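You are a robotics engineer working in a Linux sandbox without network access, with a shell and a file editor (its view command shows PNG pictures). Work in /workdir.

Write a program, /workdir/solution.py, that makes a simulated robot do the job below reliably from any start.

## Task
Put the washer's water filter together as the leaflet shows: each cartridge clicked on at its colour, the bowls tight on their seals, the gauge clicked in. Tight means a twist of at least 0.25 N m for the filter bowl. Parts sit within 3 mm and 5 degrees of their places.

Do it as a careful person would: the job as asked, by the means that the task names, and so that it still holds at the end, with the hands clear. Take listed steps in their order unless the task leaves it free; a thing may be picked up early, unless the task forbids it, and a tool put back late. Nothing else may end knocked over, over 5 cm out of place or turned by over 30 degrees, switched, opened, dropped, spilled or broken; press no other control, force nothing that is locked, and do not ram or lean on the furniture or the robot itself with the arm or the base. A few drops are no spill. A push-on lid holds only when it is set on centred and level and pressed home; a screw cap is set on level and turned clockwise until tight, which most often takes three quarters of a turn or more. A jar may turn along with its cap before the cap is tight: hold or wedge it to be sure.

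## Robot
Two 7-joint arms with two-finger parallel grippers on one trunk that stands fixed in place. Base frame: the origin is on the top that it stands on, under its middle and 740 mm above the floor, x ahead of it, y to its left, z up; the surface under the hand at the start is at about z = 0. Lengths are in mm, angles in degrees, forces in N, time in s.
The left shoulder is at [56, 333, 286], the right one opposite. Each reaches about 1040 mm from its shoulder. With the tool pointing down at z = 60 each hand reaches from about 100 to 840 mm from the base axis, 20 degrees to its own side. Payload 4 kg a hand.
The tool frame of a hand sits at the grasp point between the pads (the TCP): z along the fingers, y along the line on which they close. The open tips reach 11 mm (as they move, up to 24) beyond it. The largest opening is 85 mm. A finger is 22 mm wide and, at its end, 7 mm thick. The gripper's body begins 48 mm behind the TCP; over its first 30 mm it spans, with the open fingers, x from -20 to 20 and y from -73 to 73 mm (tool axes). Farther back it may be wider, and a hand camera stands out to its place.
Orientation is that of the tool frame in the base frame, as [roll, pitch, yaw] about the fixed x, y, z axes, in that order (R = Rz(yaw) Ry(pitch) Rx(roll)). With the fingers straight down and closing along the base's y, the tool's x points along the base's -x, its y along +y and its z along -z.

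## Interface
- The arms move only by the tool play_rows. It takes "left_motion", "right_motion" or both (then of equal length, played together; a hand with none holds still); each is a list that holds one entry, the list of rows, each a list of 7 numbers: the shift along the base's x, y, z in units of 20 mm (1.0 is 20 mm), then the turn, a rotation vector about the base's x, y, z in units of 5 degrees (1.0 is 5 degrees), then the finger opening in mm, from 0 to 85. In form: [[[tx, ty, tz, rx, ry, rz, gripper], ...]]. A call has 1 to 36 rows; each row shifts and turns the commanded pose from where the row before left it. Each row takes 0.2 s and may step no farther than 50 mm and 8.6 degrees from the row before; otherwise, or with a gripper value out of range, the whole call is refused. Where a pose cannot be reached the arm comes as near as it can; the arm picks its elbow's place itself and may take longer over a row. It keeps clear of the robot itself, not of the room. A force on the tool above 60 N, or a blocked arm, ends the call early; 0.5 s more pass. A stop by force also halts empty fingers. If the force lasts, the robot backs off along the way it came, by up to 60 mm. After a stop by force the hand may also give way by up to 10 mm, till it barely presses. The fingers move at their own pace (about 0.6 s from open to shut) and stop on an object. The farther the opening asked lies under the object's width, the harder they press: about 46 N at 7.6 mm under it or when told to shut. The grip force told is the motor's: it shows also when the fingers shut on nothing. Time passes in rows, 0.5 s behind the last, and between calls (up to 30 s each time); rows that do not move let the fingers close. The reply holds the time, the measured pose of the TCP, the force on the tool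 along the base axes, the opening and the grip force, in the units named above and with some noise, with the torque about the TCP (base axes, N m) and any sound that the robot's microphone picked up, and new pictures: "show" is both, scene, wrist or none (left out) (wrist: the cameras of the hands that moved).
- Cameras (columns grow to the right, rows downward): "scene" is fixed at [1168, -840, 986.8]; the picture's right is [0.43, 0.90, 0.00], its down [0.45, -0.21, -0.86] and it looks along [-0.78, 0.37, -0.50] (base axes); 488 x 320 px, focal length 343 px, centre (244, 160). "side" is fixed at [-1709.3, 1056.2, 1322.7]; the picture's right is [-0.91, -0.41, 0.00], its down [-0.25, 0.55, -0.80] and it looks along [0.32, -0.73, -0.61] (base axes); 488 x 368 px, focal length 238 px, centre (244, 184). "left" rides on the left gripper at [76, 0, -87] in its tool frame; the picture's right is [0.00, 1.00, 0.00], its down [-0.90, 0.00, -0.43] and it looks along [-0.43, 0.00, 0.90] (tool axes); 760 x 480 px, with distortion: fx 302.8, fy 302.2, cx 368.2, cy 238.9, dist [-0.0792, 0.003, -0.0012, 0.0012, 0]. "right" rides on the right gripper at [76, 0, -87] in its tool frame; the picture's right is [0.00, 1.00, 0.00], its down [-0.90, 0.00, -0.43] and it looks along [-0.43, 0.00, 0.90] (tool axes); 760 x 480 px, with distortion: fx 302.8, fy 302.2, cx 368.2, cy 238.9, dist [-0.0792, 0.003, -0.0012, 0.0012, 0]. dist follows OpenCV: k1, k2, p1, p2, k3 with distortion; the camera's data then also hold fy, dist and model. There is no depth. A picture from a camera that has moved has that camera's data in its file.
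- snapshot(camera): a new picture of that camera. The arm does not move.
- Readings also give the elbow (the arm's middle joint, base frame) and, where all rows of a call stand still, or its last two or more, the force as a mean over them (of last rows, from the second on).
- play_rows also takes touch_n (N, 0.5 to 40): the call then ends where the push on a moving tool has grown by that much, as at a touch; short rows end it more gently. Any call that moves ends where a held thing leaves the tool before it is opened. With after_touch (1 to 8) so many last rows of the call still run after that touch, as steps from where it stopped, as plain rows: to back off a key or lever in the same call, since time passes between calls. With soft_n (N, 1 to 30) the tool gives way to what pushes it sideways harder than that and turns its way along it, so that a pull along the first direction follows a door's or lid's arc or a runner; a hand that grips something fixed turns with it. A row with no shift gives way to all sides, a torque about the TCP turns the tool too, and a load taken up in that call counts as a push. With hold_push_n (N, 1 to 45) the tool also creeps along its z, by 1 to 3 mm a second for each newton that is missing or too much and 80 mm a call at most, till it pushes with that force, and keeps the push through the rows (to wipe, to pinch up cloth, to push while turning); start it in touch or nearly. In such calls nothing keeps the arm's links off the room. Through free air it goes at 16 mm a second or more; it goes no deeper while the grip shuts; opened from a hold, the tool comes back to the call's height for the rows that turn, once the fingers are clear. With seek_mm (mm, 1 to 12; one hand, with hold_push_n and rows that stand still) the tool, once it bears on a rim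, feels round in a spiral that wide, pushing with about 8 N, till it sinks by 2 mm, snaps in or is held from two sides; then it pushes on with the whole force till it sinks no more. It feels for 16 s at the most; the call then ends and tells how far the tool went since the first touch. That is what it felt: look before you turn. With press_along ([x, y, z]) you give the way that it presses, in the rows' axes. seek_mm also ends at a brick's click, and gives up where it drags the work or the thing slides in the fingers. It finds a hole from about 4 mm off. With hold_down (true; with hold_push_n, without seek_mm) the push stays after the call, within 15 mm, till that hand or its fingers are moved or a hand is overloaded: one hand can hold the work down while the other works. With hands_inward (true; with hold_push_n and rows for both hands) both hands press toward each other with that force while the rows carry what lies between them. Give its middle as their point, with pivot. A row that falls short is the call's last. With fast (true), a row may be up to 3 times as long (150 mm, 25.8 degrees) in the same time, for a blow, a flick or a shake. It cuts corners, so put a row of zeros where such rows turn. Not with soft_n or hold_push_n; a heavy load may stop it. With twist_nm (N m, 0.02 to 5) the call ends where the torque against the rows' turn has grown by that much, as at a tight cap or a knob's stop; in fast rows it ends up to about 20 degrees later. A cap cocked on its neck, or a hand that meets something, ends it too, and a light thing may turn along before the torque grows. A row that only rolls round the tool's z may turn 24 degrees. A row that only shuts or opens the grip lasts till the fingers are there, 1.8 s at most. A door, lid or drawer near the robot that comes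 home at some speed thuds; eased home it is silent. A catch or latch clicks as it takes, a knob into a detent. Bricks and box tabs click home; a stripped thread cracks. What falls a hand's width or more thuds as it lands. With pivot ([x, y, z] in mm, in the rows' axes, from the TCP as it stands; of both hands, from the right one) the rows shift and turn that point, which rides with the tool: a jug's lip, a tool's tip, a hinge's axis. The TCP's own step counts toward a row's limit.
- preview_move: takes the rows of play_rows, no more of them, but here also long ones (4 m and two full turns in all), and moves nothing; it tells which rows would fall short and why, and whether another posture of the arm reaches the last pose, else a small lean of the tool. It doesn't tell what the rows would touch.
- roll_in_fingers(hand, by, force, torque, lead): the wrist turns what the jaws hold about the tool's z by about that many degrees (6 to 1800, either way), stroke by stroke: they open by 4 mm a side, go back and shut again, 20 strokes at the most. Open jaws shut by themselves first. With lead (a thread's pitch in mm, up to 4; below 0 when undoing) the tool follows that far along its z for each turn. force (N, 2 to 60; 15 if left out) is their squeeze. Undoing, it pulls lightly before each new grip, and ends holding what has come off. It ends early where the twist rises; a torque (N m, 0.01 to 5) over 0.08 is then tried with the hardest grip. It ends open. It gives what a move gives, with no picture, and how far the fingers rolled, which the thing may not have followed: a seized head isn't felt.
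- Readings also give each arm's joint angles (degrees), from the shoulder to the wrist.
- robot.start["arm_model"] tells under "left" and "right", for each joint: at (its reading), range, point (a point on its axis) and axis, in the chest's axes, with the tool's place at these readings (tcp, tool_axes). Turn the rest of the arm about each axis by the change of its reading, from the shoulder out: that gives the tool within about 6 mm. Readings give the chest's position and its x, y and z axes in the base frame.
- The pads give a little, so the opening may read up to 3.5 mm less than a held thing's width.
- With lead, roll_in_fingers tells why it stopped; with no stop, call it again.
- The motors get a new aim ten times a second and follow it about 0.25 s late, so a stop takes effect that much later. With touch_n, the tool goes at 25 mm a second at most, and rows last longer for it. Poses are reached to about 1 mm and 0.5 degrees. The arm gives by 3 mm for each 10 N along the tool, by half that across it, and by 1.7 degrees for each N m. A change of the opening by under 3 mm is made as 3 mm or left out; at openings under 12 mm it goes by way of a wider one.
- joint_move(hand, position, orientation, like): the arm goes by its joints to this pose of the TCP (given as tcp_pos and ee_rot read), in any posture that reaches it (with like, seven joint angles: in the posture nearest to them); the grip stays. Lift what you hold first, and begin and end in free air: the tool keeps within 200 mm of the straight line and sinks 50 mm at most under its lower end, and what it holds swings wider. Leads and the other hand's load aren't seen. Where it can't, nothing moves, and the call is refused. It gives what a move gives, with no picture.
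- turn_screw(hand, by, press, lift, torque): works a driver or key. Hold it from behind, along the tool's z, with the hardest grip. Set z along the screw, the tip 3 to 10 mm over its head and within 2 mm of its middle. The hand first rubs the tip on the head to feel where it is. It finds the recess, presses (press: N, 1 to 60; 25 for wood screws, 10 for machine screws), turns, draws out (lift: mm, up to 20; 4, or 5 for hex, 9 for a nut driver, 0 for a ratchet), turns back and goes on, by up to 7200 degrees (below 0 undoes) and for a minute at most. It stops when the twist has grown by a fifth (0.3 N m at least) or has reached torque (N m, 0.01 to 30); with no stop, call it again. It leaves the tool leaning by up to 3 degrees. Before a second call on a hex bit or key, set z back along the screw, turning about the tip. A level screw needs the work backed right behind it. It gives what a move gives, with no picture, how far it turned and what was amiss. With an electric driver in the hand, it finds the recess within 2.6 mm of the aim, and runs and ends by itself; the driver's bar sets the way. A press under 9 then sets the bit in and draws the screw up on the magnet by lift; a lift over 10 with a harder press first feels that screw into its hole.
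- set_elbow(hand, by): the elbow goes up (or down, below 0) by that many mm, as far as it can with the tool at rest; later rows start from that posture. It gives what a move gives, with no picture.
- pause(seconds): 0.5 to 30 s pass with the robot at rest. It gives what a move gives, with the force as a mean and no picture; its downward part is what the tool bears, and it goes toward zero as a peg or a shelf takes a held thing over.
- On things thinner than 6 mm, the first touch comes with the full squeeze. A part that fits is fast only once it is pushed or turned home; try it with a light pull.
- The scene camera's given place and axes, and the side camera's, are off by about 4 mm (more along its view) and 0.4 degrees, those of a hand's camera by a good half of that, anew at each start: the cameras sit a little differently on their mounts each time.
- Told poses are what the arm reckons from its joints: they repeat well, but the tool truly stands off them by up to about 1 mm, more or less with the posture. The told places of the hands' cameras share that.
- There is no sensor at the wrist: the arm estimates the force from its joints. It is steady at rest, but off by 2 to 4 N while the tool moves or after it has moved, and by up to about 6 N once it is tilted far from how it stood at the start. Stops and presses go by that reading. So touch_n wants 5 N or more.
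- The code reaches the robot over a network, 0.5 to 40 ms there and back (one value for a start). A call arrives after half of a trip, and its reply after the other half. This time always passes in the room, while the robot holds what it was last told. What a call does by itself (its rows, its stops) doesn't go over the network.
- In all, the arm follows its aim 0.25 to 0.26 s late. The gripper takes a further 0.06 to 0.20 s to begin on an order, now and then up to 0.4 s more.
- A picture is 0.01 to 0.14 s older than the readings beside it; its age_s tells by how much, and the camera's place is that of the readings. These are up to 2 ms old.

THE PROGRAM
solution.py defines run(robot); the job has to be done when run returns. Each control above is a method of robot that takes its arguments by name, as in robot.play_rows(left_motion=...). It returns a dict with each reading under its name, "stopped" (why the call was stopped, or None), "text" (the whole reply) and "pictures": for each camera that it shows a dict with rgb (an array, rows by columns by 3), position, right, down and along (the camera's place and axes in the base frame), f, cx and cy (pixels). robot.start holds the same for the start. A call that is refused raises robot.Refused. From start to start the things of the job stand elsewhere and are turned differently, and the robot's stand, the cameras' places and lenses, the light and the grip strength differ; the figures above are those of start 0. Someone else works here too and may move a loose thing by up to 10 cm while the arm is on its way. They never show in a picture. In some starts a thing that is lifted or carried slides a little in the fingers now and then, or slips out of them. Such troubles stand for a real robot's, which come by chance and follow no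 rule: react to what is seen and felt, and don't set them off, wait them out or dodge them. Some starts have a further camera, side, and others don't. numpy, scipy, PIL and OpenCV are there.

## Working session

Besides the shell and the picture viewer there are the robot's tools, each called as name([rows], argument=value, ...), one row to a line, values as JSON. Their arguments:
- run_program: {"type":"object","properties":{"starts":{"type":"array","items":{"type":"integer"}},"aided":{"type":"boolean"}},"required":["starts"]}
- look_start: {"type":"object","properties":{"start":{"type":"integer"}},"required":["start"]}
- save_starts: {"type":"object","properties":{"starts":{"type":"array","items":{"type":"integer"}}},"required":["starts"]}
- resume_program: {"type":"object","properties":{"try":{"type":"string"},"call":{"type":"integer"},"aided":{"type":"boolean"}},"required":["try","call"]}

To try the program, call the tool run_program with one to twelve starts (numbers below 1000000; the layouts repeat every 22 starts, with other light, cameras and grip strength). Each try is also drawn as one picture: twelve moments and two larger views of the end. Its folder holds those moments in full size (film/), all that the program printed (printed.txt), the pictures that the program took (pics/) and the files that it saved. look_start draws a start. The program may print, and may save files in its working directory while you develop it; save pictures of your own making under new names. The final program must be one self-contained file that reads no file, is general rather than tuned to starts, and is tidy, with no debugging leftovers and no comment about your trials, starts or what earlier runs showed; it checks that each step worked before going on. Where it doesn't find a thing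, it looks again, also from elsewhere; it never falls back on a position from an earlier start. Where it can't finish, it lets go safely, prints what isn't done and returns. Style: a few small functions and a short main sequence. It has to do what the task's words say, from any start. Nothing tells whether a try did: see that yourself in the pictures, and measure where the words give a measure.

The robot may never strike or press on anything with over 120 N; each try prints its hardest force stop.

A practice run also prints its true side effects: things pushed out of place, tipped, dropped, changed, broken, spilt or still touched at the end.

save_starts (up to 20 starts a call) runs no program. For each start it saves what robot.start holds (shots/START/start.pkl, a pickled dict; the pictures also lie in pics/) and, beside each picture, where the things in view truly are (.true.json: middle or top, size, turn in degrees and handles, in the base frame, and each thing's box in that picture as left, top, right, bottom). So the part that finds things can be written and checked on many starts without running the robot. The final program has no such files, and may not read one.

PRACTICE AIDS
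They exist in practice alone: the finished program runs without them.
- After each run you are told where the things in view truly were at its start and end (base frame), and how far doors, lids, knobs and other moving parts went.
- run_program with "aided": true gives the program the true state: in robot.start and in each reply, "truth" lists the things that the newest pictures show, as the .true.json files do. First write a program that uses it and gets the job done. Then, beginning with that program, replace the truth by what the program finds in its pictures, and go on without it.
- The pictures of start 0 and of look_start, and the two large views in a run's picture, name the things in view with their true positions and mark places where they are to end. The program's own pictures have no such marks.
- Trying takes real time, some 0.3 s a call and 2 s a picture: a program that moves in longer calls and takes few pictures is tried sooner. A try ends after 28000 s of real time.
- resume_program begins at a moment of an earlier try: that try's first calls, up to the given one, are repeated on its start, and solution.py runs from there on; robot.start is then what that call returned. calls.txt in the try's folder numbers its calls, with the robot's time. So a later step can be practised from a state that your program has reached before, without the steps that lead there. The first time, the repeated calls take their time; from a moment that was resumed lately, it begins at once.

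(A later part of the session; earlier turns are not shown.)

```bash
cd /workdir && cat src/i_steps.py src/j_main.py; cat exp/dev.py
```

```text
# ---------------------------------------------------------------- what to take next, and how

ENTRY = {"ring": NECK_TOP + 1.5, "bowl": NECK_TOP + 4, "gauge": PORT_TOP + 4, **dict.fromkeys(CARTRIDGES, SPIGOT_TOP + 4)}
SINK = {"ring": -12, "bowl": 8, "gauge": 14, **dict.fromkeys(CARTRIDGES, 24)}
PUSH = {"bowl": 10, "gauge": 20, **dict.fromkeys(CARTRIDGES, 25)}


def in_sight(point, eyes, solids):
    rays = point + np.linspace(15, 150, 10)[:, None] * unit(eyes - point)[..., None, :]
    return clearance(rays, 0, solids) > 12


def hole_vote(scene, cartridge, views):
    """Above zero where the pictures show that the cartridge's foot is its open end, below where its top is."""
    vote = 0
    for sign, way in ((1, cartridge), (-1, cartridge.reversed())):
        shade = hole_shade(way, [view for view in views if in_sight(way.foot, view.eye, scene.solids(cartridge))])
        vote += 0 if shade is None else sign * (shade - 0.15)
    return vote


def look_at_ends(scene, cartridge):
    ways, sight = [], frame(np.array([-0.15, 0, 1]), Y)
    for end in (cartridge, cartridge.reversed()):
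        sides = unit(np.vstack([UP + slant * spokes(24) for slant in (0.5, 0.9, 1.3)]))
        sides = sides[(angle_between(sides, -end.axis) < 58) & in_sight(end.foot, end.foot + sides, scene.solids(cartridge))]
        if len(sides):
            tools = frame(-sides, Y)[:, None] @ SPINS[::2] @ sight.T
            places = end.foot + 190 * sides[:, None] - tools @ CAMERA_AT
            ways += find_ways(scene.arms, places, tools, [85] * len(sides), scene.solids(), floor=105, rise=0).values()
    return scene.go(cheapest(ways, "look at the cartridge's ends")).view() if ways else None


def find_holes(scene):
    """Turn each loose cartridge's frame so that its open end is its foot."""
    for part in scene.loose:
        if part.kind in CARTRIDGES and not part.directed:
            vote = hole_vote(scene, part, scene.views)
            if abs(vote) < 0.09 and (view := look_at_ends(scene, part)):
                vote += 2 * hole_vote(scene, part, [view])
            part.axes, part.directed = (part if vote > 0 else part.reversed()).axes, vote != 0


def picks(scene, part, pose, grasps):
    """Ways to take a part that lies in the given pose."""
    floor = pose.lowest - 5 if part.kind == "ring" else np.clip(pose.lowest, 0, 9) + 2.5
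    return find_ways(scene.arms, *grasps.around(pose), grasps.openings, scene.solids(part, give=4), floor)


def entry_pose(scene, step):
    return step.seat(scene.head, ENTRY[step.kind] + SIZES[step.kind][1] - SEAT_HEIGHT[step.kind])


def mounts(scene, arms, step, grasps):
    """Ways to set a part on its seat."""
    places, tools = grasps.around(entry_pose(scene, step))
    return find_ways(arms, places - SINK[step.kind] * UP, tools, grasps.openings, scene.solids(give=4))


def put_downs(scene, arms, part, pose, grasps):
    return find_ways(arms, *grasps.around(pose), grasps.openings, scene.solids(part), -5 if part.kind == "ring" else 0)


def resting_poses(scene, part):
    """Poses in which a part could be put down on bare table, the roomiest first."""
    radius, half = SIZES[part.kind]
    spots = scene.clearings
    room = np.min([solid.distance(spots + 20 * UP) for solid in scene.solids(part)], 0)
    merit = np.minimum(room, 110) - np.abs(spots[:, 0] - 350) / 5 - np.abs(spots[:, 1]) / 15 + scene.rng.normal(size=len(spots)) * 8
    for spot in spots[[i for i in np.argsort(-merit) if room[i] > 55][:8]]:
        yield Thing(part.kind, spot + half * UP, np.eye(3))
        if part.kind != "ring":
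            yield from (Thing(part.kind, spot + radius * UP, axes) for axes in lying(90))


def cheapest_pair(scene, first, second, grasps):
    """The cost of the best grasp that serves at both places, and its way at the first; setbacks vary the choice."""
    doubt = 4 * (scene.surveys - 1)
    pairs = [(way.cost + second[key].cost + grasps.costs[key[1]] + doubt * scene.rng.random(), way)
             for key, way in first.items() if key in second]
    return min(pairs, key=lambda pair: pair[0], default=(np.inf, None))


def choose(scene):
    """The part to take next, the way to it, and its step, or else a pose from which it can be taken for that."""
    choices = []
    for step in {step.kind: step for step in reversed(scene.open_steps())}.values():
        grasps = grasps_of(step.kind)
        onto = mounts(scene, scene.arms, step, grasps)
        for part in (part for part in scene.loose if part.kind == step.kind):
            ways = picks(scene, part, part, grasps)
            known = part.directed or part.kind not in CARTRIDGES
            choices.append((*cheapest_pair(scene, ways, onto if known else {}, grasps), part, step, ways, onto, grasps))
    if not choices:
        raise Setback(f"the {scene.open_steps()[0].kind} was not found")
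    _, way, part, step, *_ = min(choices, key=lambda choice: choice[0])
    if way:
        return part, way, step
    for _, _, part, _, ways, onto, grasps in choices:
        for pose in resting_poses(scene, part) if ways else ():
            _, way = cheapest_pair(scene, ways, put_downs(scene, scene.arms, part, pose, grasps), grasps)
            if way and cheapest_pair(scene, picks(scene, part, pose, grasps), onto, grasps)[0] < 60:
                return part, way, pose
    raise Setback(f"no arm can take the {part.kind}")


# ---------------------------------------------------------------- handling the parts

def pick_up(scene, part, way):
    arm, seen, views = scene.go(way), part, []
    place, tool = (way.place - part.centre) @ part.axes, part.axes.T @ way.tool
    for height in (60, 50):
        views.append(arm.view())
        seen = fit(seen, views[-1:], (5, 5, 0.3, 0.5, 0.5, 6 * (abs(part.axis[2]) < 0.9) + 0.1))
        if seen.match < 0.35 or norm(seen.centre - part.centre) > 12:
            raise Setback(f"the {part.kind} is not where it was")
        arm.settle(seen.at(place) + height * UP, seen.axes @ tool, within=1)
    short = arm.lower(seen.at(place), touch=5 if part.kind == "ring" else 7)
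    if short > (3.5 if part.kind == "ring" else 10):
        raise Setback(f"something is in the way to the {part.kind}")
    if arm.stopped:
        arm.move(arm.place + 0.8 * UP)
    arm.grip(0)
    width = 6 if part.kind == "ring" else 2 * SIZES[part.kind][int(way.opening == 85)]
    if abs(arm.width - width) > 3.8:
        raise Setback(f"the fingers missed the {part.kind}")
    arm.hold(seen)
    scene.loose.remove(part)
    arm.rise()
    measure_held(arm, arm.view())


def measure_held(arm, view):
    """A ring shifts as it is pinched. Other parts stay as they were taken unless the picture shows that they slid."""
    ring = arm.held.kind == "ring"
    spread = np.array((3, 2, 3, 6, 6, 6) if ring else (4, 0.6, 4, 0.5, 6, 0.5))
    still = 0 if ring else fit(arm.part, [view], spread / 12, arm.tool, reaches=(2, 1.5, 1.5)).match
    slid = fit(arm.part, [view], spread, arm.tool)
    if slid.match < 0.6:
        slid = refine(slid, [view], 2 * spread, 12, arm.tool)
    if slid.match > max(0.4, still + 0.15):
        arm.hold(slid)


def lined_up(scene, arm, step):
    """The tool's pose that holds the part upright just above its seat."""
    axis = arm.part.axis
    tool = from_rotvec(unit(np.cross(axis, UP)) * angle_between(axis, UP)) @ arm.tool
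    place = entry_pose(scene, step).centre - tool @ arm.held.centre
    if step.kind == "ring":
        place[2] += max(ENTRY["ring"] - lowest_point(place, tool, finger_balls(14)), 0)
    return place, tool


def set_on(scene, arm, step):
    opening = 14 if step.kind == "ring" else arm.width + 10
    scene.go(cheapest(mounts(scene, [arm], step, held_grasp(arm, opening)).values(), f"bring the {step.kind} to the head"))
    for height in (15, 0):
        view = arm.view()
        measure_held(arm, view)
        scene.measure_head([view], arm.part)
        place, tool = lined_up(scene, arm, step)
        arm.settle(np.r_[place[:2], max(arm.place[2], place[2] + height)], tool)
        if arm.lower(place + height * UP) > 6:
            raise Setback(f"something is in the way of the {step.kind}")
    if step.kind != "ring":
        arm.stay(3, hold_push_n=PUSH[step.kind], seek_mm=5, press_along=[0, 0, -1])
        if arm.part.foot[2] > ENTRY[step.kind] - SINK[step.kind] / 2 + 1:
            raise Setback(f"the {step.kind} did not go on")
    arm.let_go(opening)
    step.placed = True
    arm.rise()


def put_down(scene, arm, poses):
    """Put the held part down in the first of the poses that the arm can reach."""
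    opening = min(arm.width + 10, 85)
    for pose in poses:
        for way in put_downs(scene, [arm], arm.held, pose, held_grasp(arm, opening)).values():
            scene.go(way)
            arm.settle(way.place + 40 * UP, way.tool, within=3)
            set_down(scene, arm, way.place - 4 * UP)
            return
    raise Setback(f"there is no room to put the {arm.held.kind} down")


def set_down(scene, arm, place):
    arm.lower(place)
    scene.loose.append(arm.part)
    arm.let_go(arm.width + 10)
    arm.rise()


def ways_onto(scene, step, height, opening):
    """Ways to bring a hand straight down over a seat, one for each turn of the wrist."""
    places = np.tile(scene.head.at(step.spot) + height * UP, (len(SPINS), 1, 1))
    return find_ways(scene.arms, places, (SPINS @ DOWN)[:, None], [opening] * len(SPINS), scene.solids(step, give=4))


def centre_over(scene, way, step, height):
    """Bring the open or shut fingers to just above a height over a seat; gives that place."""
    arm = scene.go(way)
    scene.measure_head([arm.view()])
    place = scene.head.at(step.spot) + height * UP
    arm.settle(place + 40 * UP, way.tool, within=1)
    return place


def feel_top(scene, step):
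    """Lower shut fingertips onto a part; gives the arm and the height that its tool has when the part is home."""
    height = SEAT_HEIGHT[step.kind] + SIZES[step.kind][1] + tip_reach(0)
    way = cheapest(ways_onto(scene, step, height, 0).values(), f"touch the {step.kind}")
    way.arm.lower(centre_over(scene, way, step, height) - 6 * UP)
    step.placed = -4 < way.arm.place[2] - height < 14
    if not step.placed:
        raise Setback(f"the {step.kind} is not on its seat")
    return way.arm, height


def press_home(scene, step):
    """Push a cartridge or the gauge down till it clicks."""
    arm, height = feel_top(scene, step)
    arm.stay(8, hold_push_n=45)
    if arm.place[2] > height + 2.5:
        arm.move(arm.place - 4 * UP, step=0.5)
    step.placed = arm.place[2] < height + 2.5
    arm.rise()
    if not step.placed:
        raise Setback(f"the {step.kind} did not click home")


def free_roll(scene, step, way, sign):
    """How far the tool can roll from a way's pose, anticlockwise (1) or clockwise (-1) as seen from above."""
    arm, solids = way.arm, [solid for solid in scene.solids(step, give=4) if solid is not way.arm.chain.column]
    joints = arm.chain.follow(way.hover, way.place, way.tool)[0]
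    for angle in range(0, 135, 15):
        joints, miss = arm.chain.follow(joints, way.place, turn(UP, sign * (angle + 15)) @ way.tool)
        if miss > 1 or arm.chain.slack(joints) < 12 or arm.chain.clearance(joints, solids, hand_balls(way.opening)) < 4:
            return angle
    return 135


def screw_tight(scene, step):
    """Turn a bowl clockwise, stroke by stroke, with a grip that slips before the thread comes to harm."""
    height = SEAT_HEIGHT["bowl"] + SIZES["bowl"][1] + 5
    ways = sorted(ways_onto(scene, step, height, 66).values(), key=lambda way: way.cost + abs(way.hover[6]) / 8)[:8]
    rolls = {way: (free_roll(scene, step, way, 1), free_roll(scene, step, way, -1)) for way in ways}
    for way in ways:
        way.cost -= sum(rolls[way]) / 4
    way = cheapest(ways, "turn the bowl")
    arm, back, stroke = way.arm, rolls[way][0], sum(rolls[way])
    place, squeeze = centre_over(scene, way, step, height), 3.5
    if arm.lower(place) > 5:
        raise Setback("something is in the way to the bowl")
    start = turn(UP, back) @ way.tool
    for _ in range(1700 // max(stroke, 60) + 3):
        arm.roll(back, 22)
        arm.settle(place, start)
        arm.grip(2 * SIZES["bowl"][0] - squeeze)
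        if arm.width < arm.opening + 1.5:
            step.placed = False
            raise Setback("the bowl is not on its seat")
        arm.roll(-stroke, 12, hold_push_n=8, twist_nm=0.35)
        held_up, twist = arm.stopped or arm.place[2] > place[2] - stroke / 360, twist_at_rest(arm)
        if twist > 0.38:
            break
        squeeze += 1.5 * bool(held_up)
        place[2] = max(min(arm.place[2], place[2]), height - 9)
        back = (rotvec(start @ arm.tool.T)[2] + 20) % 360 - 20
    arm.rise()
    arm, height = feel_top(scene, step)
    home = arm.place[2] < height + 2.5
    arm.rise()
    if twist <= 0.38 or not home:
        raise Setback("the bowl did not come tight on its seal")


def twist_at_rest(arm):
    """Turn on by a little, let go, and give the twist that the bowl stood."""
    arm.roll(-5, 1.7)
    arm.stay()
    loaded = arm.torque[2]
    arm.grip(66)
    arm.stay()
    return loaded - arm.torque[2]


def check_ring(scene, arm, step):
    view = arm.view()
    scene.measure_head([view])
    if not ring_is_seated(step, scene.head, [view]):
        raise Setback("the ring did not drop onto its seat")


# ---------------------------------------------------------------- the job

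def fit_next_part(scene):
    step = next((step for step in scene.open_steps() if step.placed), None)
    if step is None:
        if scene.open_steps()[0].kind in CARTRIDGES:
            find_holes(scene)
        part, way, step = choose(scene)
        pick_up(scene, part, way)
        if isinstance(step, Thing):
            return put_down(scene, way.arm, chain([step], resting_poses(scene, part)))
        set_on(scene, way.arm, step)
        if step.kind == "ring":
            check_ring(scene, way.arm, step)
    if step.kind != "ring":
        (screw_tight if step.kind == "bowl" else press_home)(scene, step)
    step.done = True


def clear_hands(scene):
    """After a setback: let go of what is fixed, go up, and put down what is still held."""
    for arm in scene.arms:
        if not arm.held and arm.opening < arm.width + 1 < 80:
            arm.let_go(arm.width + 10)
        arm.rise()
        if arm.held:
            put_down(scene, arm, resting_poses(scene, arm.held))


def withdraw(scene):
    for arm in scene.arms:
        with suppress(Setback):
            clear_hands(scene)
        with suppress(Setback):
            if arm.held:
                set_down(scene, arm, arm.place - arm.part.lowest * UP)
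            if not arm.parked:
                scene.park(arm)


def run(robot):
    scene = Scene(robot)
    for _ in range(12):
        try:
            clear_hands(scene)
            scene.survey()
            while scene.open_steps():
                fit_next_part(scene)
            break
        except Setback as setback:
            print("Setback:", setback)
    withdraw(scene)
    missing = [step.kind for phase in scene.phases for step in phase if not step.done] if scene.phases else ["everything"]
    print("Not done: " + ", ".join(missing) if missing else "The filter is assembled.")


import sys as _sys, time as _time
np.set_printoptions(precision=1, suppress=True, linewidth=220)
_NAME = {'ring': 'seal ring', 'bowl': 'filter bowl', 'gauge': 'pressure gauge', 'head': 'filter head', 'leaflet': 'filter leaflet'}
_S = {'t': 0, 'truth': [], 'n': 0}
class _Spy:
    def __init__(s, r): s.r, s.start, s.Refused = r, r.start, r.Refused
    def _log(s, tag, side, f, k):
        _S['n'] += 1
        try: r = f(**k)
        except s.r.Refused as e:
            print(f"  #{_S['n']} {tag} {side} REFUSED {e}"); raise
        if r.get('truth'): _S['truth'] = r['truth']
        if tag == 'snap': print(f"  #{_S['n']} snap {side}"); return r
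        _S['t'] = r['time_s']
        extra = [l[:150] for l in r['text'].split('\n') if not l.startswith(('left_', 'right_', 'chest', 'time_s', 'truth', 'stopped')) and 'joints allow' not in l and l.strip()]
        g = lambda n: r[side + '_' + n]
        print(f"  #{_S['n']} {tag} {side[0]} t{r['time_s']:.0f} p{g('tcp_pos')} F{g('contact_force')} Tz{g('ft_torque')[2]} w{g('width')}/{g('gripper_force')}",
              ('q%s dq%d' % (np.round(g('joint angles')).astype(int).tolist(), np.abs(np.subtract(g('joint angles'), k['like'])).max())) if 'like' in k else '',
              (r['stopped'] or '').split('hand):')[-1][:60], *extra)
        return r
    def play_rows(s, **k):
        side = 'left' if 'left_motion' in k else 'right'; rows = k[side + '_motion'][0]; d = np.sum(rows, 0)
        return s._log(f"rows{np.round(d[:3] * 20, 1).tolist()}r{norm(d[3:6] * 5):.0f}o{rows[0][6]:.0f}" + ''.join(f" {a[:4]}{b}" for a, b in k.items() if 'motion' not in a and a != 'press_along'), side, s.r.play_rows, k)
    def joint_move(s, **k): return s._log('jm', k['hand'], s.r.joint_move, k)
    def snapshot(s, **k): return s._log('snap', k['camera'], s.r.snapshot, k)
def _err(t):
    c = t.at(np.array({'leaflet': [99.5, 0, 133], 'head': [0, -29.5, 30]}.get(t.kind, [0, 0, 0.])))
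    ts = [u for u in _S['truth'] if u['name'] == _NAME.get(t.kind, t.kind + ' cartridge')]
    s = f"{t.kind} m{t.match:.2f} at{c} tilt{angle_between(t.axis, UP):.1f}"
    if ts:
        u = min(ts, key=lambda u: norm(c - u['centre'])); s += f" err{c - u['centre']} truetilt{u.get('tilt')}"
    return s
def _wrap(name, after=None):
    f = globals()[name]
    def g(*a, **k):
        if after is None: print(f"== {name} t{_S['t']:.0f}", *[x.kind for x in a if isinstance(x, (Thing, Step))], *[f"{x.arm.side} cost{x.cost:.0f} open{x.opening} tilt{angle_between(x.tool[:, 2], -UP):.0f} place{x.place}" for x in a if isinstance(x, Way)])
        r = f(*a, **k)
        if after: after(r, *a)
        return r
    globals()[name] = g
for _n in ('pick_up', 'set_on', 'put_down', 'press_home', 'screw_tight', 'feel_top', 'look_at_ends', 'clear_hands', 'withdraw'): _wrap(_n)
def _fit(r, *a):
    who = _sys._getframe(2).f_code.co_name
    if who in ('pick_up', 'measure_head', 'ring_is_seated'): print('   >', who, _err(r), 'moved', r.centre - a[0].centre)
_wrap('fit', _fit)
import pickle as _pk
_REC = []
def _pack(v): return dict(lens={k: x for k, x in v.lens.items() if k != 'rgb'}, png=cv2.imencode('.png', np.asarray(v.lens['rgb']))[1], mount=v.mount.copy(), clear=cv2.imencode('.png', np.uint8(v.clear))[1], side=id(v.mount))
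def _save(**k):
    _REC.append(dict(k, n=_S['n'], truth=_S['truth'])); _pk.dump(_REC[-1], open('rec_%04d_%s.pkl' % (_S['n'], k['what']), 'wb'))
_mh = measure_held
def measure_held(arm, view):
    _save(what='held', view=_pack(view), place=arm.place, tool=arm.tool, held=vars(arm.held).copy(), width=arm.width)
    return _mh(arm, view)
_wrap('measure_held', lambda r, arm, v: print('   > held', _err(arm.part), 'in tool', arm.held.centre, np.round(arm.held.axis, 2).tolist()))
_wrap('twist_at_rest', lambda r, *a: print('   > twist %.2f' % r, [(u['centre'], u['yaw']) for u in _S['truth'] if u['name'] in ('filter bowl', 'filter head') and norm(np.subtract(u['centre'], a[0].place)) < 140]))
_wrap('hole_vote', lambda r, *a: print('   > vote', a[1].kind, '%.2f' % r))
_read = Scene.read_table
def _read_table(self, views):
    t0 = _time.time()
    if self.phases: _save(what='survey', views=[_pack(v) for v in views], head=vars(self.head).copy(), phases=[[vars(s).copy() for s in p] for p in self.phases])
    try: _read(self, views)
    finally: print('== survey %.0fs' % (_time.time() - t0), self.table_sides, *['\n   > ' + _err(t) for t in [self.head] * bool(self.head) + self.loose])
Scene.read_table = _read_table
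_run = run
def run(robot):
    try: _run(_Spy(robot))
    finally: print('END t', _S['t'])
```

```bash
cd /workdir && ls runs | tail -8; cat tmp/ph.sh tmp/rec.py tmp/plan.py tmp/t7.py; ls runs/018_start3 | head -50
```

```text
013_start6
014_start29
015_start29
016_start0
017_start0
018_start25
018_start3
018_start9
#!/bin/sh
# phases of a run
for r in "$@"; do echo "#### $r"; grep -hE '^(== (pick|put|look|survey|press|screw)|Setback|Not done|The filter|END|Traceback|[A-Za-z]*Error)|REFUSED|heard' runs/$r/printed.txt | cut -c1-150; done
import sys,glob,pickle,numpy as np,cv2
sys.path.insert(0,'/workdir')
import types
S=types.ModuleType('S'); sys.modules['S']=S
exec(compile(''.join(open(f).read() for f in sorted(glob.glob('/workdir/src/*.py'))),'S','exec'),S.__dict__)
np.set_printoptions(precision=1,suppress=True,linewidth=200)
def view(p,mount=None):
    lens=dict(p['lens'],rgb=cv2.imdecode(p['png'],1))
    v=S.View(lens,p['mount'] if mount is None else mount,[]); v.clear=np.float32(cv2.imdecode(p['clear'],0)); return v
def held(pattern):
    for f in sorted(glob.glob(f'/workdir/runs/{pattern}/rec_*_held.pkl')+glob.glob(f'/workdir/runs/{pattern}/*/rec_*_held.pkl')):
        r=pickle.load(open(f,'rb')); r['file']=f; r['held']=S.Thing(**r['held'])
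        h=r['held']; r['part']=S.replace(h,centre=r['place']+r['tool']@h.centre,axes=r['tool']@h.axes); yield r
def overlay(v,things,sc=3,pad=25,colours=((0,255,0),(255,0,255),(255,255,0))):
    px=[v.project(t.at(S.outline(t.kind,(v.eye-t.centre)@t.axes)[:,:3])) for t in things]
    lo=np.maximum(np.int32(px[0].min(0))-pad,0); hi=np.int32(px[0].max(0))+pad
    im=cv2.resize(np.ascontiguousarray(v.lens['rgb'][lo[1]:hi[1],lo[0]:hi[0]]),None,fx=sc,fy=sc,interpolation=cv2.INTER_CUBIC)
    for p,c in zip(px,colours):
        for q in p: cv2.circle(im,tuple(np.int32((q-lo+0.5)*sc).tolist()),1,c,-1)
    return im[::-1,::-1,::-1]
def sheet(ims,out='/workdir/tmp/o.png',W=1600):
    h=max(i.shape[0] for i in ims); w=max(i.shape[1] for i in ims); cols=max(1,W//w)
    ims=[cv2.copyMakeBorder(np.ascontiguousarray(i),0,h-i.shape[0],0,w-i.shape[1],0) for i in ims]
    while len(ims)%cols and len(ims)>cols: ims.append(np.zeros_like(ims[0]))
    cv2.imwrite(out,np.vstack([np.hstack(ims[i:i+cols]) for i in range(0,len(ims),cols)]))
def priors(pattern='018*'):
    """records with the pose from the pick, centred between the pads"""
    out=[]; last=None
    for r in held(pattern):
        key=(r['file'].split('/')[3],r['held'].kind)
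        if last is None or key!=last[0] or r['n']-last[1]>16: base=r['held']
        last=key,r['n']
        h=base
        if h.kind!='ring':
            h=S.replace(h,centre=h.centre*[1,0,1],axes=S.frame(h.axis*[1,0,1],S.Y))
        r['prior']=S.replace(h,centre=r['place']+r['tool']@h.centre,axes=r['tool']@h.axes); r['v']=view(r['view'])
        ts=[t for t in r['truth'] if h.kind in t['name']]
        t=min(ts,key=lambda t:S.norm(r['prior'].centre-t['centre'])); r['true']=np.array(t['centre']); r['ttilt']=t['tilt']
        out.append(r)
    return out
import sys; sys.path.insert(0,'tmp')
from data import *; from mock import Mock
G=globals(); source(G)
F=pickle.load(open('tmp/found.pkl','rb')) if 0 else None
def scene_of(i):
    f=FS[i]; n=int(f.split('start')[1].split('/')[0])%22; r=Mock(n,G); r.play_rows=None; sc=Scene(r)
    try: d=pickle.load(open(f'tmp/scene{i}.pkl','rb')); sc.__dict__.update(d)
    except FileNotFoundError:
        V,M,T=survey(f,G)
        for a,m in zip(sc.arms,M): a.mount=m
        sc.views=V; sc.surveys=1; sc.read_table(V)
        for p in sc.loose:
            if p.kind in CARTRIDGES:
                v=hole_vote(sc,p,V); print('vote',p.kind,round(v,2)); p.directed=True
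                if v<0: p.axes=p.reversed().axes
        pickle.dump({k:v for k,v in sc.__dict__.items() if k not in('arms','views')},open(f'tmp/scene{i}.pkl','wb'))
    return sc
def tell(part,way):
    m=-part.axis; return f"{way.arm.side[0]} th{angle_between(way.tool[:,2],m):.0f}{'+' if way.tool[:,0]@m>0 else '-'} d{(part.centre-way.place)@way.tool[:,2]:.0f} o{way.opening} c{way.cost:.0f} sl{way.arm.chain.slack(way.hover):.0f}"
if __name__=='__main__':
  for i in map(int,sys.argv[1]):
    sc=scene_of(i); print(FS[i],len(sc.loose),len(sc.clearings)); 
    while sc.open_steps():
        t0=time.time()
        try: part,way,step=choose(sc)
        except Setback as e: print('   SETBACK',e); break
        a=way.arm; a.place,a.tool=way.place,way.tool; a.hold(part); a.robot.setq(a.side,way.hover); a.joints=way.hover
        if isinstance(step,Thing):
            w=cheapest(put_downs(sc,[a],part,step,held_grasp(a,way.opening)).values(),''); s='ASIDE'; print('  ',part.kind,part.centre,tell(part,way),'ASIDE',w.place,round(time.time()-t0,1))
            a.place,a.tool=w.place,w.tool; q=a.part; part.centre,part.axes=q.centre,q.axes; continue
        w=cheapest(mounts(sc,[a],step,held_grasp(a,way.opening)).values(),'mount')
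        print('  ',part.kind[:4],part.centre.round().astype(int),tell(part,way),'| m',round(w.cost),'sl',int(a.chain.slack(w.hover)),end=';' if part.kind=='ring' else '\n',flush=True)
        step.placed=step.done=True; sc.loose.remove(part)
import sys; sys.path.insert(0,'tmp')
from data import *
G=globals(); source(G,*'abcde')
NAME={'ring':'seal ring','bowl':'filter bowl','gauge':'pressure gauge','head':'filter head','leaflet':'filter leaflet'}
ims=[]; out={}
for f in [FS[int(a)] for a in sys.argv[1]]:
    V,M,T=survey(f,G); t0=time.time()
    def err(g):
        c=g.at(np.array({'leaflet':[99.5,0,133],'head':[0,-29.5,30]}.get(g.kind,[0,0,0.])))
        return f"{g.kind[:4]} {g.match:.2f}*{min(norm(c-t['centre']) for t in T if t['name']==NAME.get(g.kind,g.kind+' cartridge')):.0f}"
    vol=cue_volumes(V); h=calibrate(search('head',V,vol,spread=FLAT)[0],V,M); vol=cue_volumes(V)
    l=search('leaflet',V,vol,spread=(8,40,1e-3,1e-3,1e-3,3))[0]; r,e=table_sides(vol)
    taken=[l.box((100,0,0),(98,210,270)),h.box((0,-8,0),(138,41,50)),Box(np.array([0,e+500,0.]),np.eye(3),(2000,500,500)),Box(np.array([0,r-500,0.]),np.eye(3),(2000,500,500))]+MAST+[Cylinder(np.array([56,y,0.]),UP,50,300) for y in(333,-333)]
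    c=laundry(vol,taken); taken+=c
    P=[p for k,n in (('ring',3),('sediment',1),('carbon',1),('resin',1),('bowl',3),('gauge',1)) for p in search(k,V,vol,n,taken)]
    print(f[5:-11],' '.join(map(err,[h,l]+P)),r,e,[(x.centre[:2].tolist(),int(x.radius)) for x in c],''.join(k[0] for k in label_order(h,V)),round(time.time()-t0))
    sh=[]
    for p in P[3:6]:
        a,b=hole_shade(p,V),hole_shade(p.reversed(),V); sh.append(f"{p.kind[:4]} {p.axis[2]:.1f} "+'/'.join('-' if x is None else f'{x:.2f}' for x in(a,b)))
    print('      ',sh); out[f]=(h,l,P,r,e,c)
pickle.dump({f:([(t.kind,t.centre,t.axes) for t in [o[0],o[1]]+o[2]],o[3],o[4],[(x.centre,x.radius) for x in o[5]]) for f,o in out.items()},open('tmp/found.pkl','wb'))
calls.txt
film
film.png
pics
printed.txt
rec_0049_held.pkl
rec_0051_held.pkl
rec_0054_held.pkl
rec_0070_held.pkl
rec_0072_held.pkl
rec_0077_held.pkl
rec_0093_held.pkl
rec_0096_held.pkl
rec_0101_held.pkl
rec_0117_held.pkl
rec_0120_held.pkl
rec_0123_held.pkl
rec_0150_held.pkl
rec_0152_held.pkl
rec_0155_held.pkl
rec_0189_held.pkl
rec_0195_held.pkl
rec_0200_held.pkl
rec_0245_held.pkl
rec_0248_held.pkl
rec_0253_held.pkl
rec_0345_held.pkl
rec_0347_held.pkl
rec_0352_held.pkl
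rec_0448_held.pkl
rec_0454_held.pkl
rec_0458_held.pkl
rec_0550_held.pkl
rec_0553_held.pkl
rec_0558_held.pkl
rec_0620_survey.pkl
rec_0637_held.pkl
rec_0639_held.pkl
rec_0696_survey.pkl
rec_0750_survey.pkl
rec_0804_survey.pkl
rec_0865_survey.pkl
rec_0917_survey.pkl
rec_0969_survey.pkl
rec_1045_survey.pkl
rec_1096_survey.pkl
solution.py
```

```bash
cd /workdir && for s in 3 9 25; do echo "---- $s"; grep -n "== set_on.*gauge" runs/018_start$s/printed.txt | head -1; n=$(grep -n "== set_on.*gauge" runs/018_start$s/printed.txt | head -1 | cut -d: -f1); sed -n "$n,$((n+60))p" runs/018_start$s/printed.txt | grep -v " jm " | cut -c1-260 | head -42; done
```

```text
---- 3
699:== set_on t1025 gauge
== set_on t1025 gauge
  #553 snap left
   > held gauge m0.80 at[216.8 -59.1 140.7] tilt0.2 err[ 0.8  0.9 -0.3] truetilt0 in tool [ 1.1 -1.  27.6] [-0.26, 0.0, -0.97]
   > measure_head head m0.94 at[267.2 -23.2  30. ] tilt0.0 err[-0.8  0.8 -0. ] truetilt0 moved [-0.2  0.7 -0. ]
  #554 rows[-0.6, 0.3, 0.0]r0o0 l t1035 p[212.9, -64.7, 167.6] F[-0.8, 0.1, -3.6] Tz-0.06 w37.2/42.7  
  #555 rows[0.7, 0.3, 0.0]r0o0 l t1036 p[213.1, -63.6, 167.3] F[-0.5, 0.2, -2.4] Tz-0.06 w37.2/42.7  
  #556 rows[0.5, -0.8, 0.3]r0o0 l t1037 p[214.0, -65.3, 167.3] F[0.2, 0.8, -2.4] Tz0.02 w37.2/42.3  
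  #557 rows[-0.4, 0.9, -80.9]r0o0 touc7 l t1040 p[214.3, -62.9, 85.7] F[0.4, 0.0, -2.3] Tz-0.06 w37.2/42.1  
  #558 snap left
   > held gauge m0.92 at[214.  -62.6  61.8] tilt1.2 err[-2.  -4.6  3.8] truetilt0 in tool [ 6.   0.2 23.1] [-0.24, 0.01, -0.97]
   > measure_head head m0.92 at[267.1 -22.6  30. ] tilt0.0 err[-0.9  1.4 -0. ] truetilt0 moved [ 0.1  0.6 -0. ]
  #559 rows[1.9, 5.2, 0.0]r1o0 l t1041 p[216.1, -58.7, 86.2] F[-0.2, -1.3, -2.4] Tz-0.04 w37.2/42.7  
  #560 rows[0.1, 1.0, -0.5]r0o0 l t1042 p[215.7, -57.4, 85.4] F[-1.0, -0.6, -2.1] Tz-0.05 w37.2/42.9  
  #561 rows[0.5, -0.3, -17.1]r0o0 touc7 l t1043 p[216.2, -57.2, 68.0] F[0.2, -0.8, -2.5] Tz-0.08 w37.2/42.8  
  #562 rows[0.0, 0.0, 0.0]r0o0 hold20 seek5 l t1050 p[215.2, -63.5, 58.0] F[0.0, -0.8, 0.4] Tz-0.15 w37.2/42.2   it sank and bears again, or is held from two sides; the com the left tool went since the first touch: [-1.0, -5.5, -9.8]
  #563 rows[0.0, 0.0, 0.0]r0o47 l t1051 p[215.4, -63.5, 58.0] F[0.0, -1.9, -1.4] Tz0.01 w47.1/0.1  
  #564 rows[0.0, 0.0, 109.6]r0o47 l t1053 p[215.9, -63.6, 167.4] F[1.2, -0.4, -1.6] Tz-0.14 w47.1/0.1  
== press_home t1053 gauge
== feel_top t1053 gauge
  #565 rows[0.0, 0.0, 0.0]r0o0 l t1054 p[215.3, -63.6, 167.1] F[0.6, -0.5, -1.3] Tz-0.14 w0.0/34.9  
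  #567 snap left
   > measure_head head m0.86 at[267.2 -23.4  30. ] tilt0.0 err[-0.8  0.6 -0. ] truetilt0 moved [ 0.  -0.8 -0. ]
  #568 rows[-0.3, -0.9, -70.2]r0o0 l t1057 p[214.9, -58.5, 106.7] F[0.0, 0.9, -0.3] Tz-0.01 w0.0/34.4  
  #569 rows[1.0, -0.2, 0.4]r0o0 l t1057 p[216.3, -58.9, 107.1] F[0.3, 0.0, -0.1] Tz-0.16 w0.0/34.1  
  #570 rows[-0.4, 0.2, -46.0]r0o0 touc7 l t1060 p[216.7, -58.9, 71.2] F[-1.1, -0.3, 1.8] Tz0.06 w0.0/33.1   the force on the tool changed by as much as was asked; the 
  #571 rows[-0.8, 0.2, -10.1]r0o0 touc7 l t1061 p[216.8, -59.0, 71.2] F[0.0, 0.0, 1.0] Tz-0.02 w0.0/32.9   the force on the tool changed by as much as was asked; the 
  #572 rows[0.0, 0.0, 0.0]r0o0 hold45 l t1063 p[216.8, -59.1, 70.2] F[-4.5, 11.5, 44.5] Tz0.04 w0.0/33.0   heard: snap
  #573 rows[0.0, 0.0, -4.0]r0o0 l t1065 p[216.8, -59.2, 70.1] F[-5.2, 13.9, 53.1] Tz0.05 w0.0/32.7  
  #574 rows[0.0, 0.0, 107.2]r0o0 l t1067 p[216.5, -59.0, 153.1] F[-0.1, -0.3, -1.1] Tz-0.13 w0.0/34.3  
  #575 rows[0.3, -0.2, 24.2]r0o0 l t1067 p[217.1, -59.3, 177.0] F[-0.1, -0.6, -1.2] Tz-0.1 w0.0/34.3  
Setback: the gauge did not click home
== clear_hands t1067
  #576 rows[0.0, 0.0, 0.0]r0o10 l t1069 p[217.1, -59.2, 176.7] F[-0.4, -0.7, -0.5] Tz-0.14 w10.1/0.0  
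  #577 rows[0.0, 0.0, 0.0]r0o10 r t1070 p[119.7, -640.5, 269.5] F[-0.5, -0.3, -0.7] Tz0.0 w10.1/0.1  
  #578 rows[0.0, 0.0, 0.0]r0o85 l t1071 p[217.1, -59.2, 176.6] F[-0.3, -0.7, -0.7] Tz-0.14 w85.1/0.1  
  #584 snap left
  #586 snap left
  #594 snap left
  #599 snap left
  #601 snap left
---- 9
737:== set_on t1105 gauge
== set_on t1105 gauge
  #588 snap left
   > held gauge m0.94 at[ 155.2 -158.6  140.6] tilt0.1 err[-0.8 -6.6  3.6] truetilt4 in tool [ 5.7  1.  20.3] [-0.32, 0.01, -0.95]
   > measure_head head m0.98 at[ 209.5 -129.8   30. ] tilt0.0 err[ 0.5  1.2 -0. ] truetilt0 moved [-0.3 -0.8 -0. ]
  #589 rows[-0.5, -0.8, 0.0]r0o0 l t1116 p[156.2, -159.7, 161.5] F[-2.7, 0.7, 1.4] Tz-0.01 w38.0/43.2  
  #590 rows[-0.4, -0.8, 0.1]r0o0 l t1117 p[155.5, -160.6, 162.5] F[-2.5, 1.4, 1.5] Tz-0.06 w38.0/43.7  
  #591 rows[0.3, 0.1, -0.9]r0o0 l t1118 p[155.5, -160.6, 161.0] F[-2.5, 1.4, 1.6] Tz-0.03 w38.0/44.0  
  #592 rows[0.3, 0.1, -80.5]r0o0 touc7 l t1122 p[156.0, -161.6, 81.2] F[-1.8, 1.2, 0.9] Tz-0.05 w38.0/44.2  
  #593 snap left
   > held gauge m0.87 at[ 155.  -159.2   60.3] tilt7.3 err[-1.  -5.2  4.3] truetilt4 in tool [ 4.4  0.8 20.6] [-0.19, 0.01, -0.98]
   > measure_head head m0.96 at[ 209.  -129.3   30. ] tilt0.0 err[-0.   1.7 -0. ] truetilt0 moved [-0.4  0.5  0. ]
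  #594 rows[-0.8, 3.1, 0.0]r7o0 l t1123 p[154.8, -158.7, 80.9] F[-2.0, 0.4, 1.0] Tz0.02 w38.0/43.7  
  #595 rows[0.4, 0.2, -15.3]r0o0 touc7 l t1124 p[154.9, -158.1, 66.3] F[-1.4, 0.3, 1.8] Tz0.15 w38.0/44.3  
  #596 rows[0.0, 0.0, 0.0]r0o0 hold20 seek5 l t1131 p[154.0, -164.1, 56.1] F[-2.2, 0.2, 1.6] Tz0.15 w38.0/43.7   it sank and bears again, or is held from two sides; the com the left tool went since the first touch: [-0.8, -5.9, -10.1]
  #597 rows[0.0, 0.0, 0.0]r0o48 l t1132 p[154.1, -164.1, 55.9] F[-2.0, 0.1, 0.5] Tz0.13 w48.3/0.1  
  #598 rows[0.0, 0.0, 105.7]r0o48 l t1134 p[154.4, -164.3, 161.5] F[-1.8, 1.0, 0.6] Tz0.08 w48.3/0.1  
== press_home t1134 gauge
== feel_top t1134 gauge
  #599 rows[0.0, 0.0, 0.0]r0o0 l t1135 p[154.5, -164.4, 161.2] F[-1.7, 1.0, 0.8] Tz0.09 w0.0/34.6  
  #601 snap left
   > measure_head head m0.82 at[ 209.3 -129.4   30. ] tilt0.0 err[ 0.3  1.6 -0. ] truetilt0 moved [ 0.4 -0.1  0. ]
  #602 rows[0.2, 0.8, -70.1]r0o0 l t1138 p[154.3, -158.5, 106.8] F[-0.9, 0.7, 0.4] Tz0.21 w0.0/34.6  
  #603 rows[0.1, -0.2, -45.7]r0o0 touc7 l t1140 p[154.2, -158.6, 71.4] F[-1.2, 0.7, 2.2] Tz0.13 w0.0/34.4   the force on the tool changed by as much as was asked; the 
  #604 rows[0.2, -0.1, -10.3]r0o0 touc7 l t1141 p[154.4, -158.6, 71.4] F[-0.8, 0.8, 2.0] Tz0.12 w0.0/34.9   the force on the tool changed by as much as was asked; the 
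  #605 rows[0.0, 0.0, 0.0]r0o0 hold45 l t1144 p[154.3, -158.2, 70.1] F[-2.4, 15.3, 44.0] Tz0.18 w0.0/33.7   heard: snap
  #606 rows[0.0, 0.0, -4.0]r0o0 l t1146 p[154.2, -158.2, 70.1] F[-2.6, 18.1, 51.8] Tz0.19 w0.0/33.5  
  #607 rows[0.0, 0.0, 107.1]r0o0 l t1148 p[155.1, -157.6, 150.2] F[-1.9, 0.8, 1.1] Tz0.21 w0.0/34.8  
  #608 rows[-0.9, -0.6, 27.0]r0o0 l t1149 p[153.7, -158.5, 177.6] F[-1.7, 1.0, 0.2] Tz0.19 w0.0/34.9  
Setback: the gauge did not click home
== clear_hands t1149
  #609 rows[0.0, 0.0, 0.0]r0o10 l t1150 p[153.8, -158.5, 177.6] F[-1.4, 1.0, 0.3] Tz0.18 w10.1/0.0  
  #610 rows[0.0, 0.0, 0.0]r0o73 r t1151 p[120.4, -639.4, 269.6] F[1.3, -2.4, 0.8] Tz-0.18 w72.9/0.0  
  #611 rows[0.0, 0.0, 0.0]r0o85 l t1153 p[153.8, -158.5, 177.5] F[-1.5, 0.9, 0.3] Tz0.19 w85.3/0.0  
  #617 snap left
  #619 snap left
  #627 snap left
---- 25
709:== set_on t1090 gauge
== set_on t1090 gauge
  #561 snap left
   > held gauge m0.86 at[216.7 -63.8 140.5] tilt0.2 err[-1.3 -5.8  4.5] truetilt4 in tool [ 5.2  0.2 21.1] [-0.33, -0.0, -0.94]
   > measure_head head m0.97 at[267.7 -28.   30. ] tilt0.0 err[-0.3  1.   0. ] truetilt0 moved [-0.3  0.3  0. ]
  #562 rows[-0.5, 0.8, 0.0]r0o0 l t1102 p[215.2, -64.3, 162.2] F[-0.5, 2.2, -2.3] Tz-0.16 w37.1/43.8  
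  #563 rows[0.5, -0.7, -0.1]r0o0 l t1102 p[215.3, -64.5, 161.9] F[-0.8, 2.7, -2.7] Tz-0.05 w37.1/43.5  
  #564 rows[0.4, -0.5, -80.8]r0o0 touc7 l t1106 p[215.6, -64.4, 79.8] F[0.2, 2.5, -0.6] Tz0.05 w37.1/43.6  
  #565 snap left
   > held gauge m0.89 at[215.8 -62.4  58.5] tilt6.6 err[-2.2 -5.4  4.5] truetilt5 in tool [ 5.3  0.5 20.7] [-0.23, -0.01, -0.97]
   > measure_head head m0.96 at[267.9 -27.4  30. ] tilt0.0 err[-0.1  1.6  0. ] truetilt0 moved [0.2 0.6 0. ]
  #566 rows[1.3, 2.4, 0.0]r7o0 l t1107 p[216.6, -61.9, 80.4] F[-0.1, 3.1, -0.7] Tz-0.08 w37.1/43.8  
  #567 rows[0.3, -0.1, -0.6]r0o0 l t1108 p[216.9, -62.6, 79.4] F[0.2, 2.1, -1.3] Tz0.02 w37.1/43.8  
  #568 rows[0.0, 0.6, -13.6]r0o0 touc7 l t1109 p[216.8, -61.8, 67.9] F[0.7, 2.4, 1.6] Tz-0.11 w37.1/43.6  
  #569 rows[0.0, 0.0, 0.0]r0o0 hold20 seek5 l t1126 p[215.0, -68.9, 57.8] F[-0.5, 0.8, 0.2] Tz-0.2 w37.1/43.7   it sank and bears again, or is held from two sides; the com the left tool went since the first touch: [-1.6, -7.0, -10.0]
  #570 rows[0.0, 0.0, 0.0]r0o47 l t1128 p[215.0, -68.8, 57.7] F[-0.2, 2.3, -1.2] Tz-0.24 w47.3/0.2  
  #571 rows[0.0, 0.0, 104.4]r0o47 l t1129 p[215.3, -68.9, 162.1] F[0.9, 2.3, -1.8] Tz-0.19 w47.3/0.1  
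== press_home t1129 gauge
== feel_top t1129 gauge
  #572 rows[0.0, 0.0, 0.0]r0o0 l t1130 p[215.2, -69.1, 162.0] F[0.9, 2.2, -1.6] Tz-0.17 w0.0/35.2  
  #574 snap left
   > measure_head head m0.91 at[267.9 -27.8  30. ] tilt0.0 err[-0.1  1.2  0. ] truetilt0 moved [ 0.1 -0.5  0. ]
  #575 rows[-0.7, -0.8, -69.6]r0o0 l t1133 p[216.3, -62.5, 107.5] F[0.6, 1.8, -1.4] Tz0.14 w0.0/35.8  
  #576 rows[0.1, -0.3, -46.4]r0o0 touc7 l t1136 p[216.0, -63.0, 71.1] F[0.3, 1.7, -0.9] Tz0.05 w0.0/33.7   the force on the tool changed by as much as was asked; the 
  #577 rows[0.0, 0.0, 0.0]r0o0 hold45 l t1138 p[216.0, -63.4, 69.9] F[-4.7, 14.5, 44.2] Tz-0.04 w0.0/33.7   heard: snap
  #578 rows[0.0, 0.0, -4.0]r0o0 l t1140 p[216.0, -63.4, 69.9] F[-5.6, 16.8, 52.8] Tz-0.06 w0.0/34.0  
  #579 rows[0.0, 0.0, 106.8]r0o0 l t1142 p[215.9, -62.7, 152.8] F[0.0, 2.6, 0.1] Tz0.05 w0.0/35.4  
  #580 rows[0.1, -0.7, 23.9]r0o0 l t1142 p[215.5, -64.1, 176.6] F[-1.1, 1.0, -1.6] Tz-0.17 w0.0/35.0  
Setback: the gauge did not click home
== clear_hands t1142
  #581 rows[0.0, 0.0, 0.0]r0o10 l t1143 p[215.5, -64.1, 176.6] F[-1.1, 0.9, -1.5] Tz-0.17 w9.9/0.1  
  #582 rows[0.0, 0.0, 0.0]r0o10 r t1145 p[279.5, -469.7, 270.0] F[0.7, -0.7, -1.4] Tz0.09 w9.9/0.0  
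  #583 rows[0.0, 0.0, 0.0]r0o85 l t1146 p[215.5, -64.1, 176.4] F[-1.1, 0.9, -1.5] Tz-0.14 w85.3/0.0  
  #589 snap left
  #591 snap left
  #599 snap left
  #601 snap left
  #603 snap left
  #605 snap left
```

```bash
cd /workdir && ls tmp/*.png | head -50; ls runs/018_start3/pics | head -20; cat tmp/pic.py
```

```text
tmp/a.png
tmp/b.png
tmp/c.png
tmp/o.png
tmp/scenes.png
000_left.json
000_left.png
000_right.json
000_right.png
000_scene.json
000_scene.png
000_side.json
000_side.png
006_left.json
006_left.png
009_left.json
009_left.png
014_left.json
014_left.png
017_left.json
017_left.png
019_left.json
019_left.png
022_left.json
022_left.png
import sys,glob,re
def pic(run,call):
    snaps=[int(m.group(1)) for l in open(f'{run}/printed.txt') if (m:=re.match(r'\s+#(\d+) snap',l))]
    pics=[p for p in sorted(glob.glob(f'{run}/pics/*.png'),key=lambda p:int(p.split('/')[-1].split('_')[0])) if not p.split('/')[-1].startswith('000_')]
    return pics[snaps.index(call)]
if __name__=='__main__':
    run=glob.glob(f'runs/{sys.argv[1]}*')[0]
    print(*[pic(run,int(c)) for c in sys.argv[2:]])
```

```bash
cd /workdir && cat tmp/mont.py; ls runs/018_start3/pics/*.png | sed -n 5,17p; python3 tmp/mont.py tmp/o.png 3 0.7 1 $(ls runs/018_start3/pics/*.png | sed -n 5,16p)
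```

```text
import sys, cv2, numpy as np
# usage: mont.py out cols scale rot files...
out,cols,sc,rot=sys.argv[1],int(sys.argv[2]),float(sys.argv[3]),int(sys.argv[4])
ims=[]
for f in sys.argv[5:]:
    im=cv2.imread(f)
    if rot: im=im[::-1,::-1].copy()
    im=cv2.resize(im,None,fx=sc,fy=sc,interpolation=cv2.INTER_CUBIC if sc>1 else cv2.INTER_AREA)
    cv2.putText(im,'/'.join(f.split('/')[-3::2])[-32:],(4,14),0,0.5,(0,255,255),1)
    ims.append(im)
H=max(i.shape[0] for i in ims);W=max(i.shape[1] for i in ims)
ims=[cv2.copyMakeBorder(i,0,H-i.shape[0],0,W-i.shape[1],0) for i in ims]
while len(ims)%cols: ims.append(np.zeros_like(ims[0]))
cv2.imwrite(out,np.vstack([np.hstack(ims[i:i+cols]) for i in range(0,len(ims),cols)]))
runs/018_start3/pics/006_left.png
runs/018_start3/pics/009_left.png
runs/018_start3/pics/014_left.png
runs/018_start3/pics/017_left.png
runs/018_start3/pics/019_left.png
runs/018_start3/pics/022_left.png
runs/018_start3/pics/033_right.png
runs/018_start3/pics/036_right.png
runs/018_start3/pics/041_right.png
runs/018_start3/pics/044_right.png
runs/018_start3/pics/047_right.png
runs/018_start3/pics/050_right.png
runs/018_start3/pics/056_right.png
```

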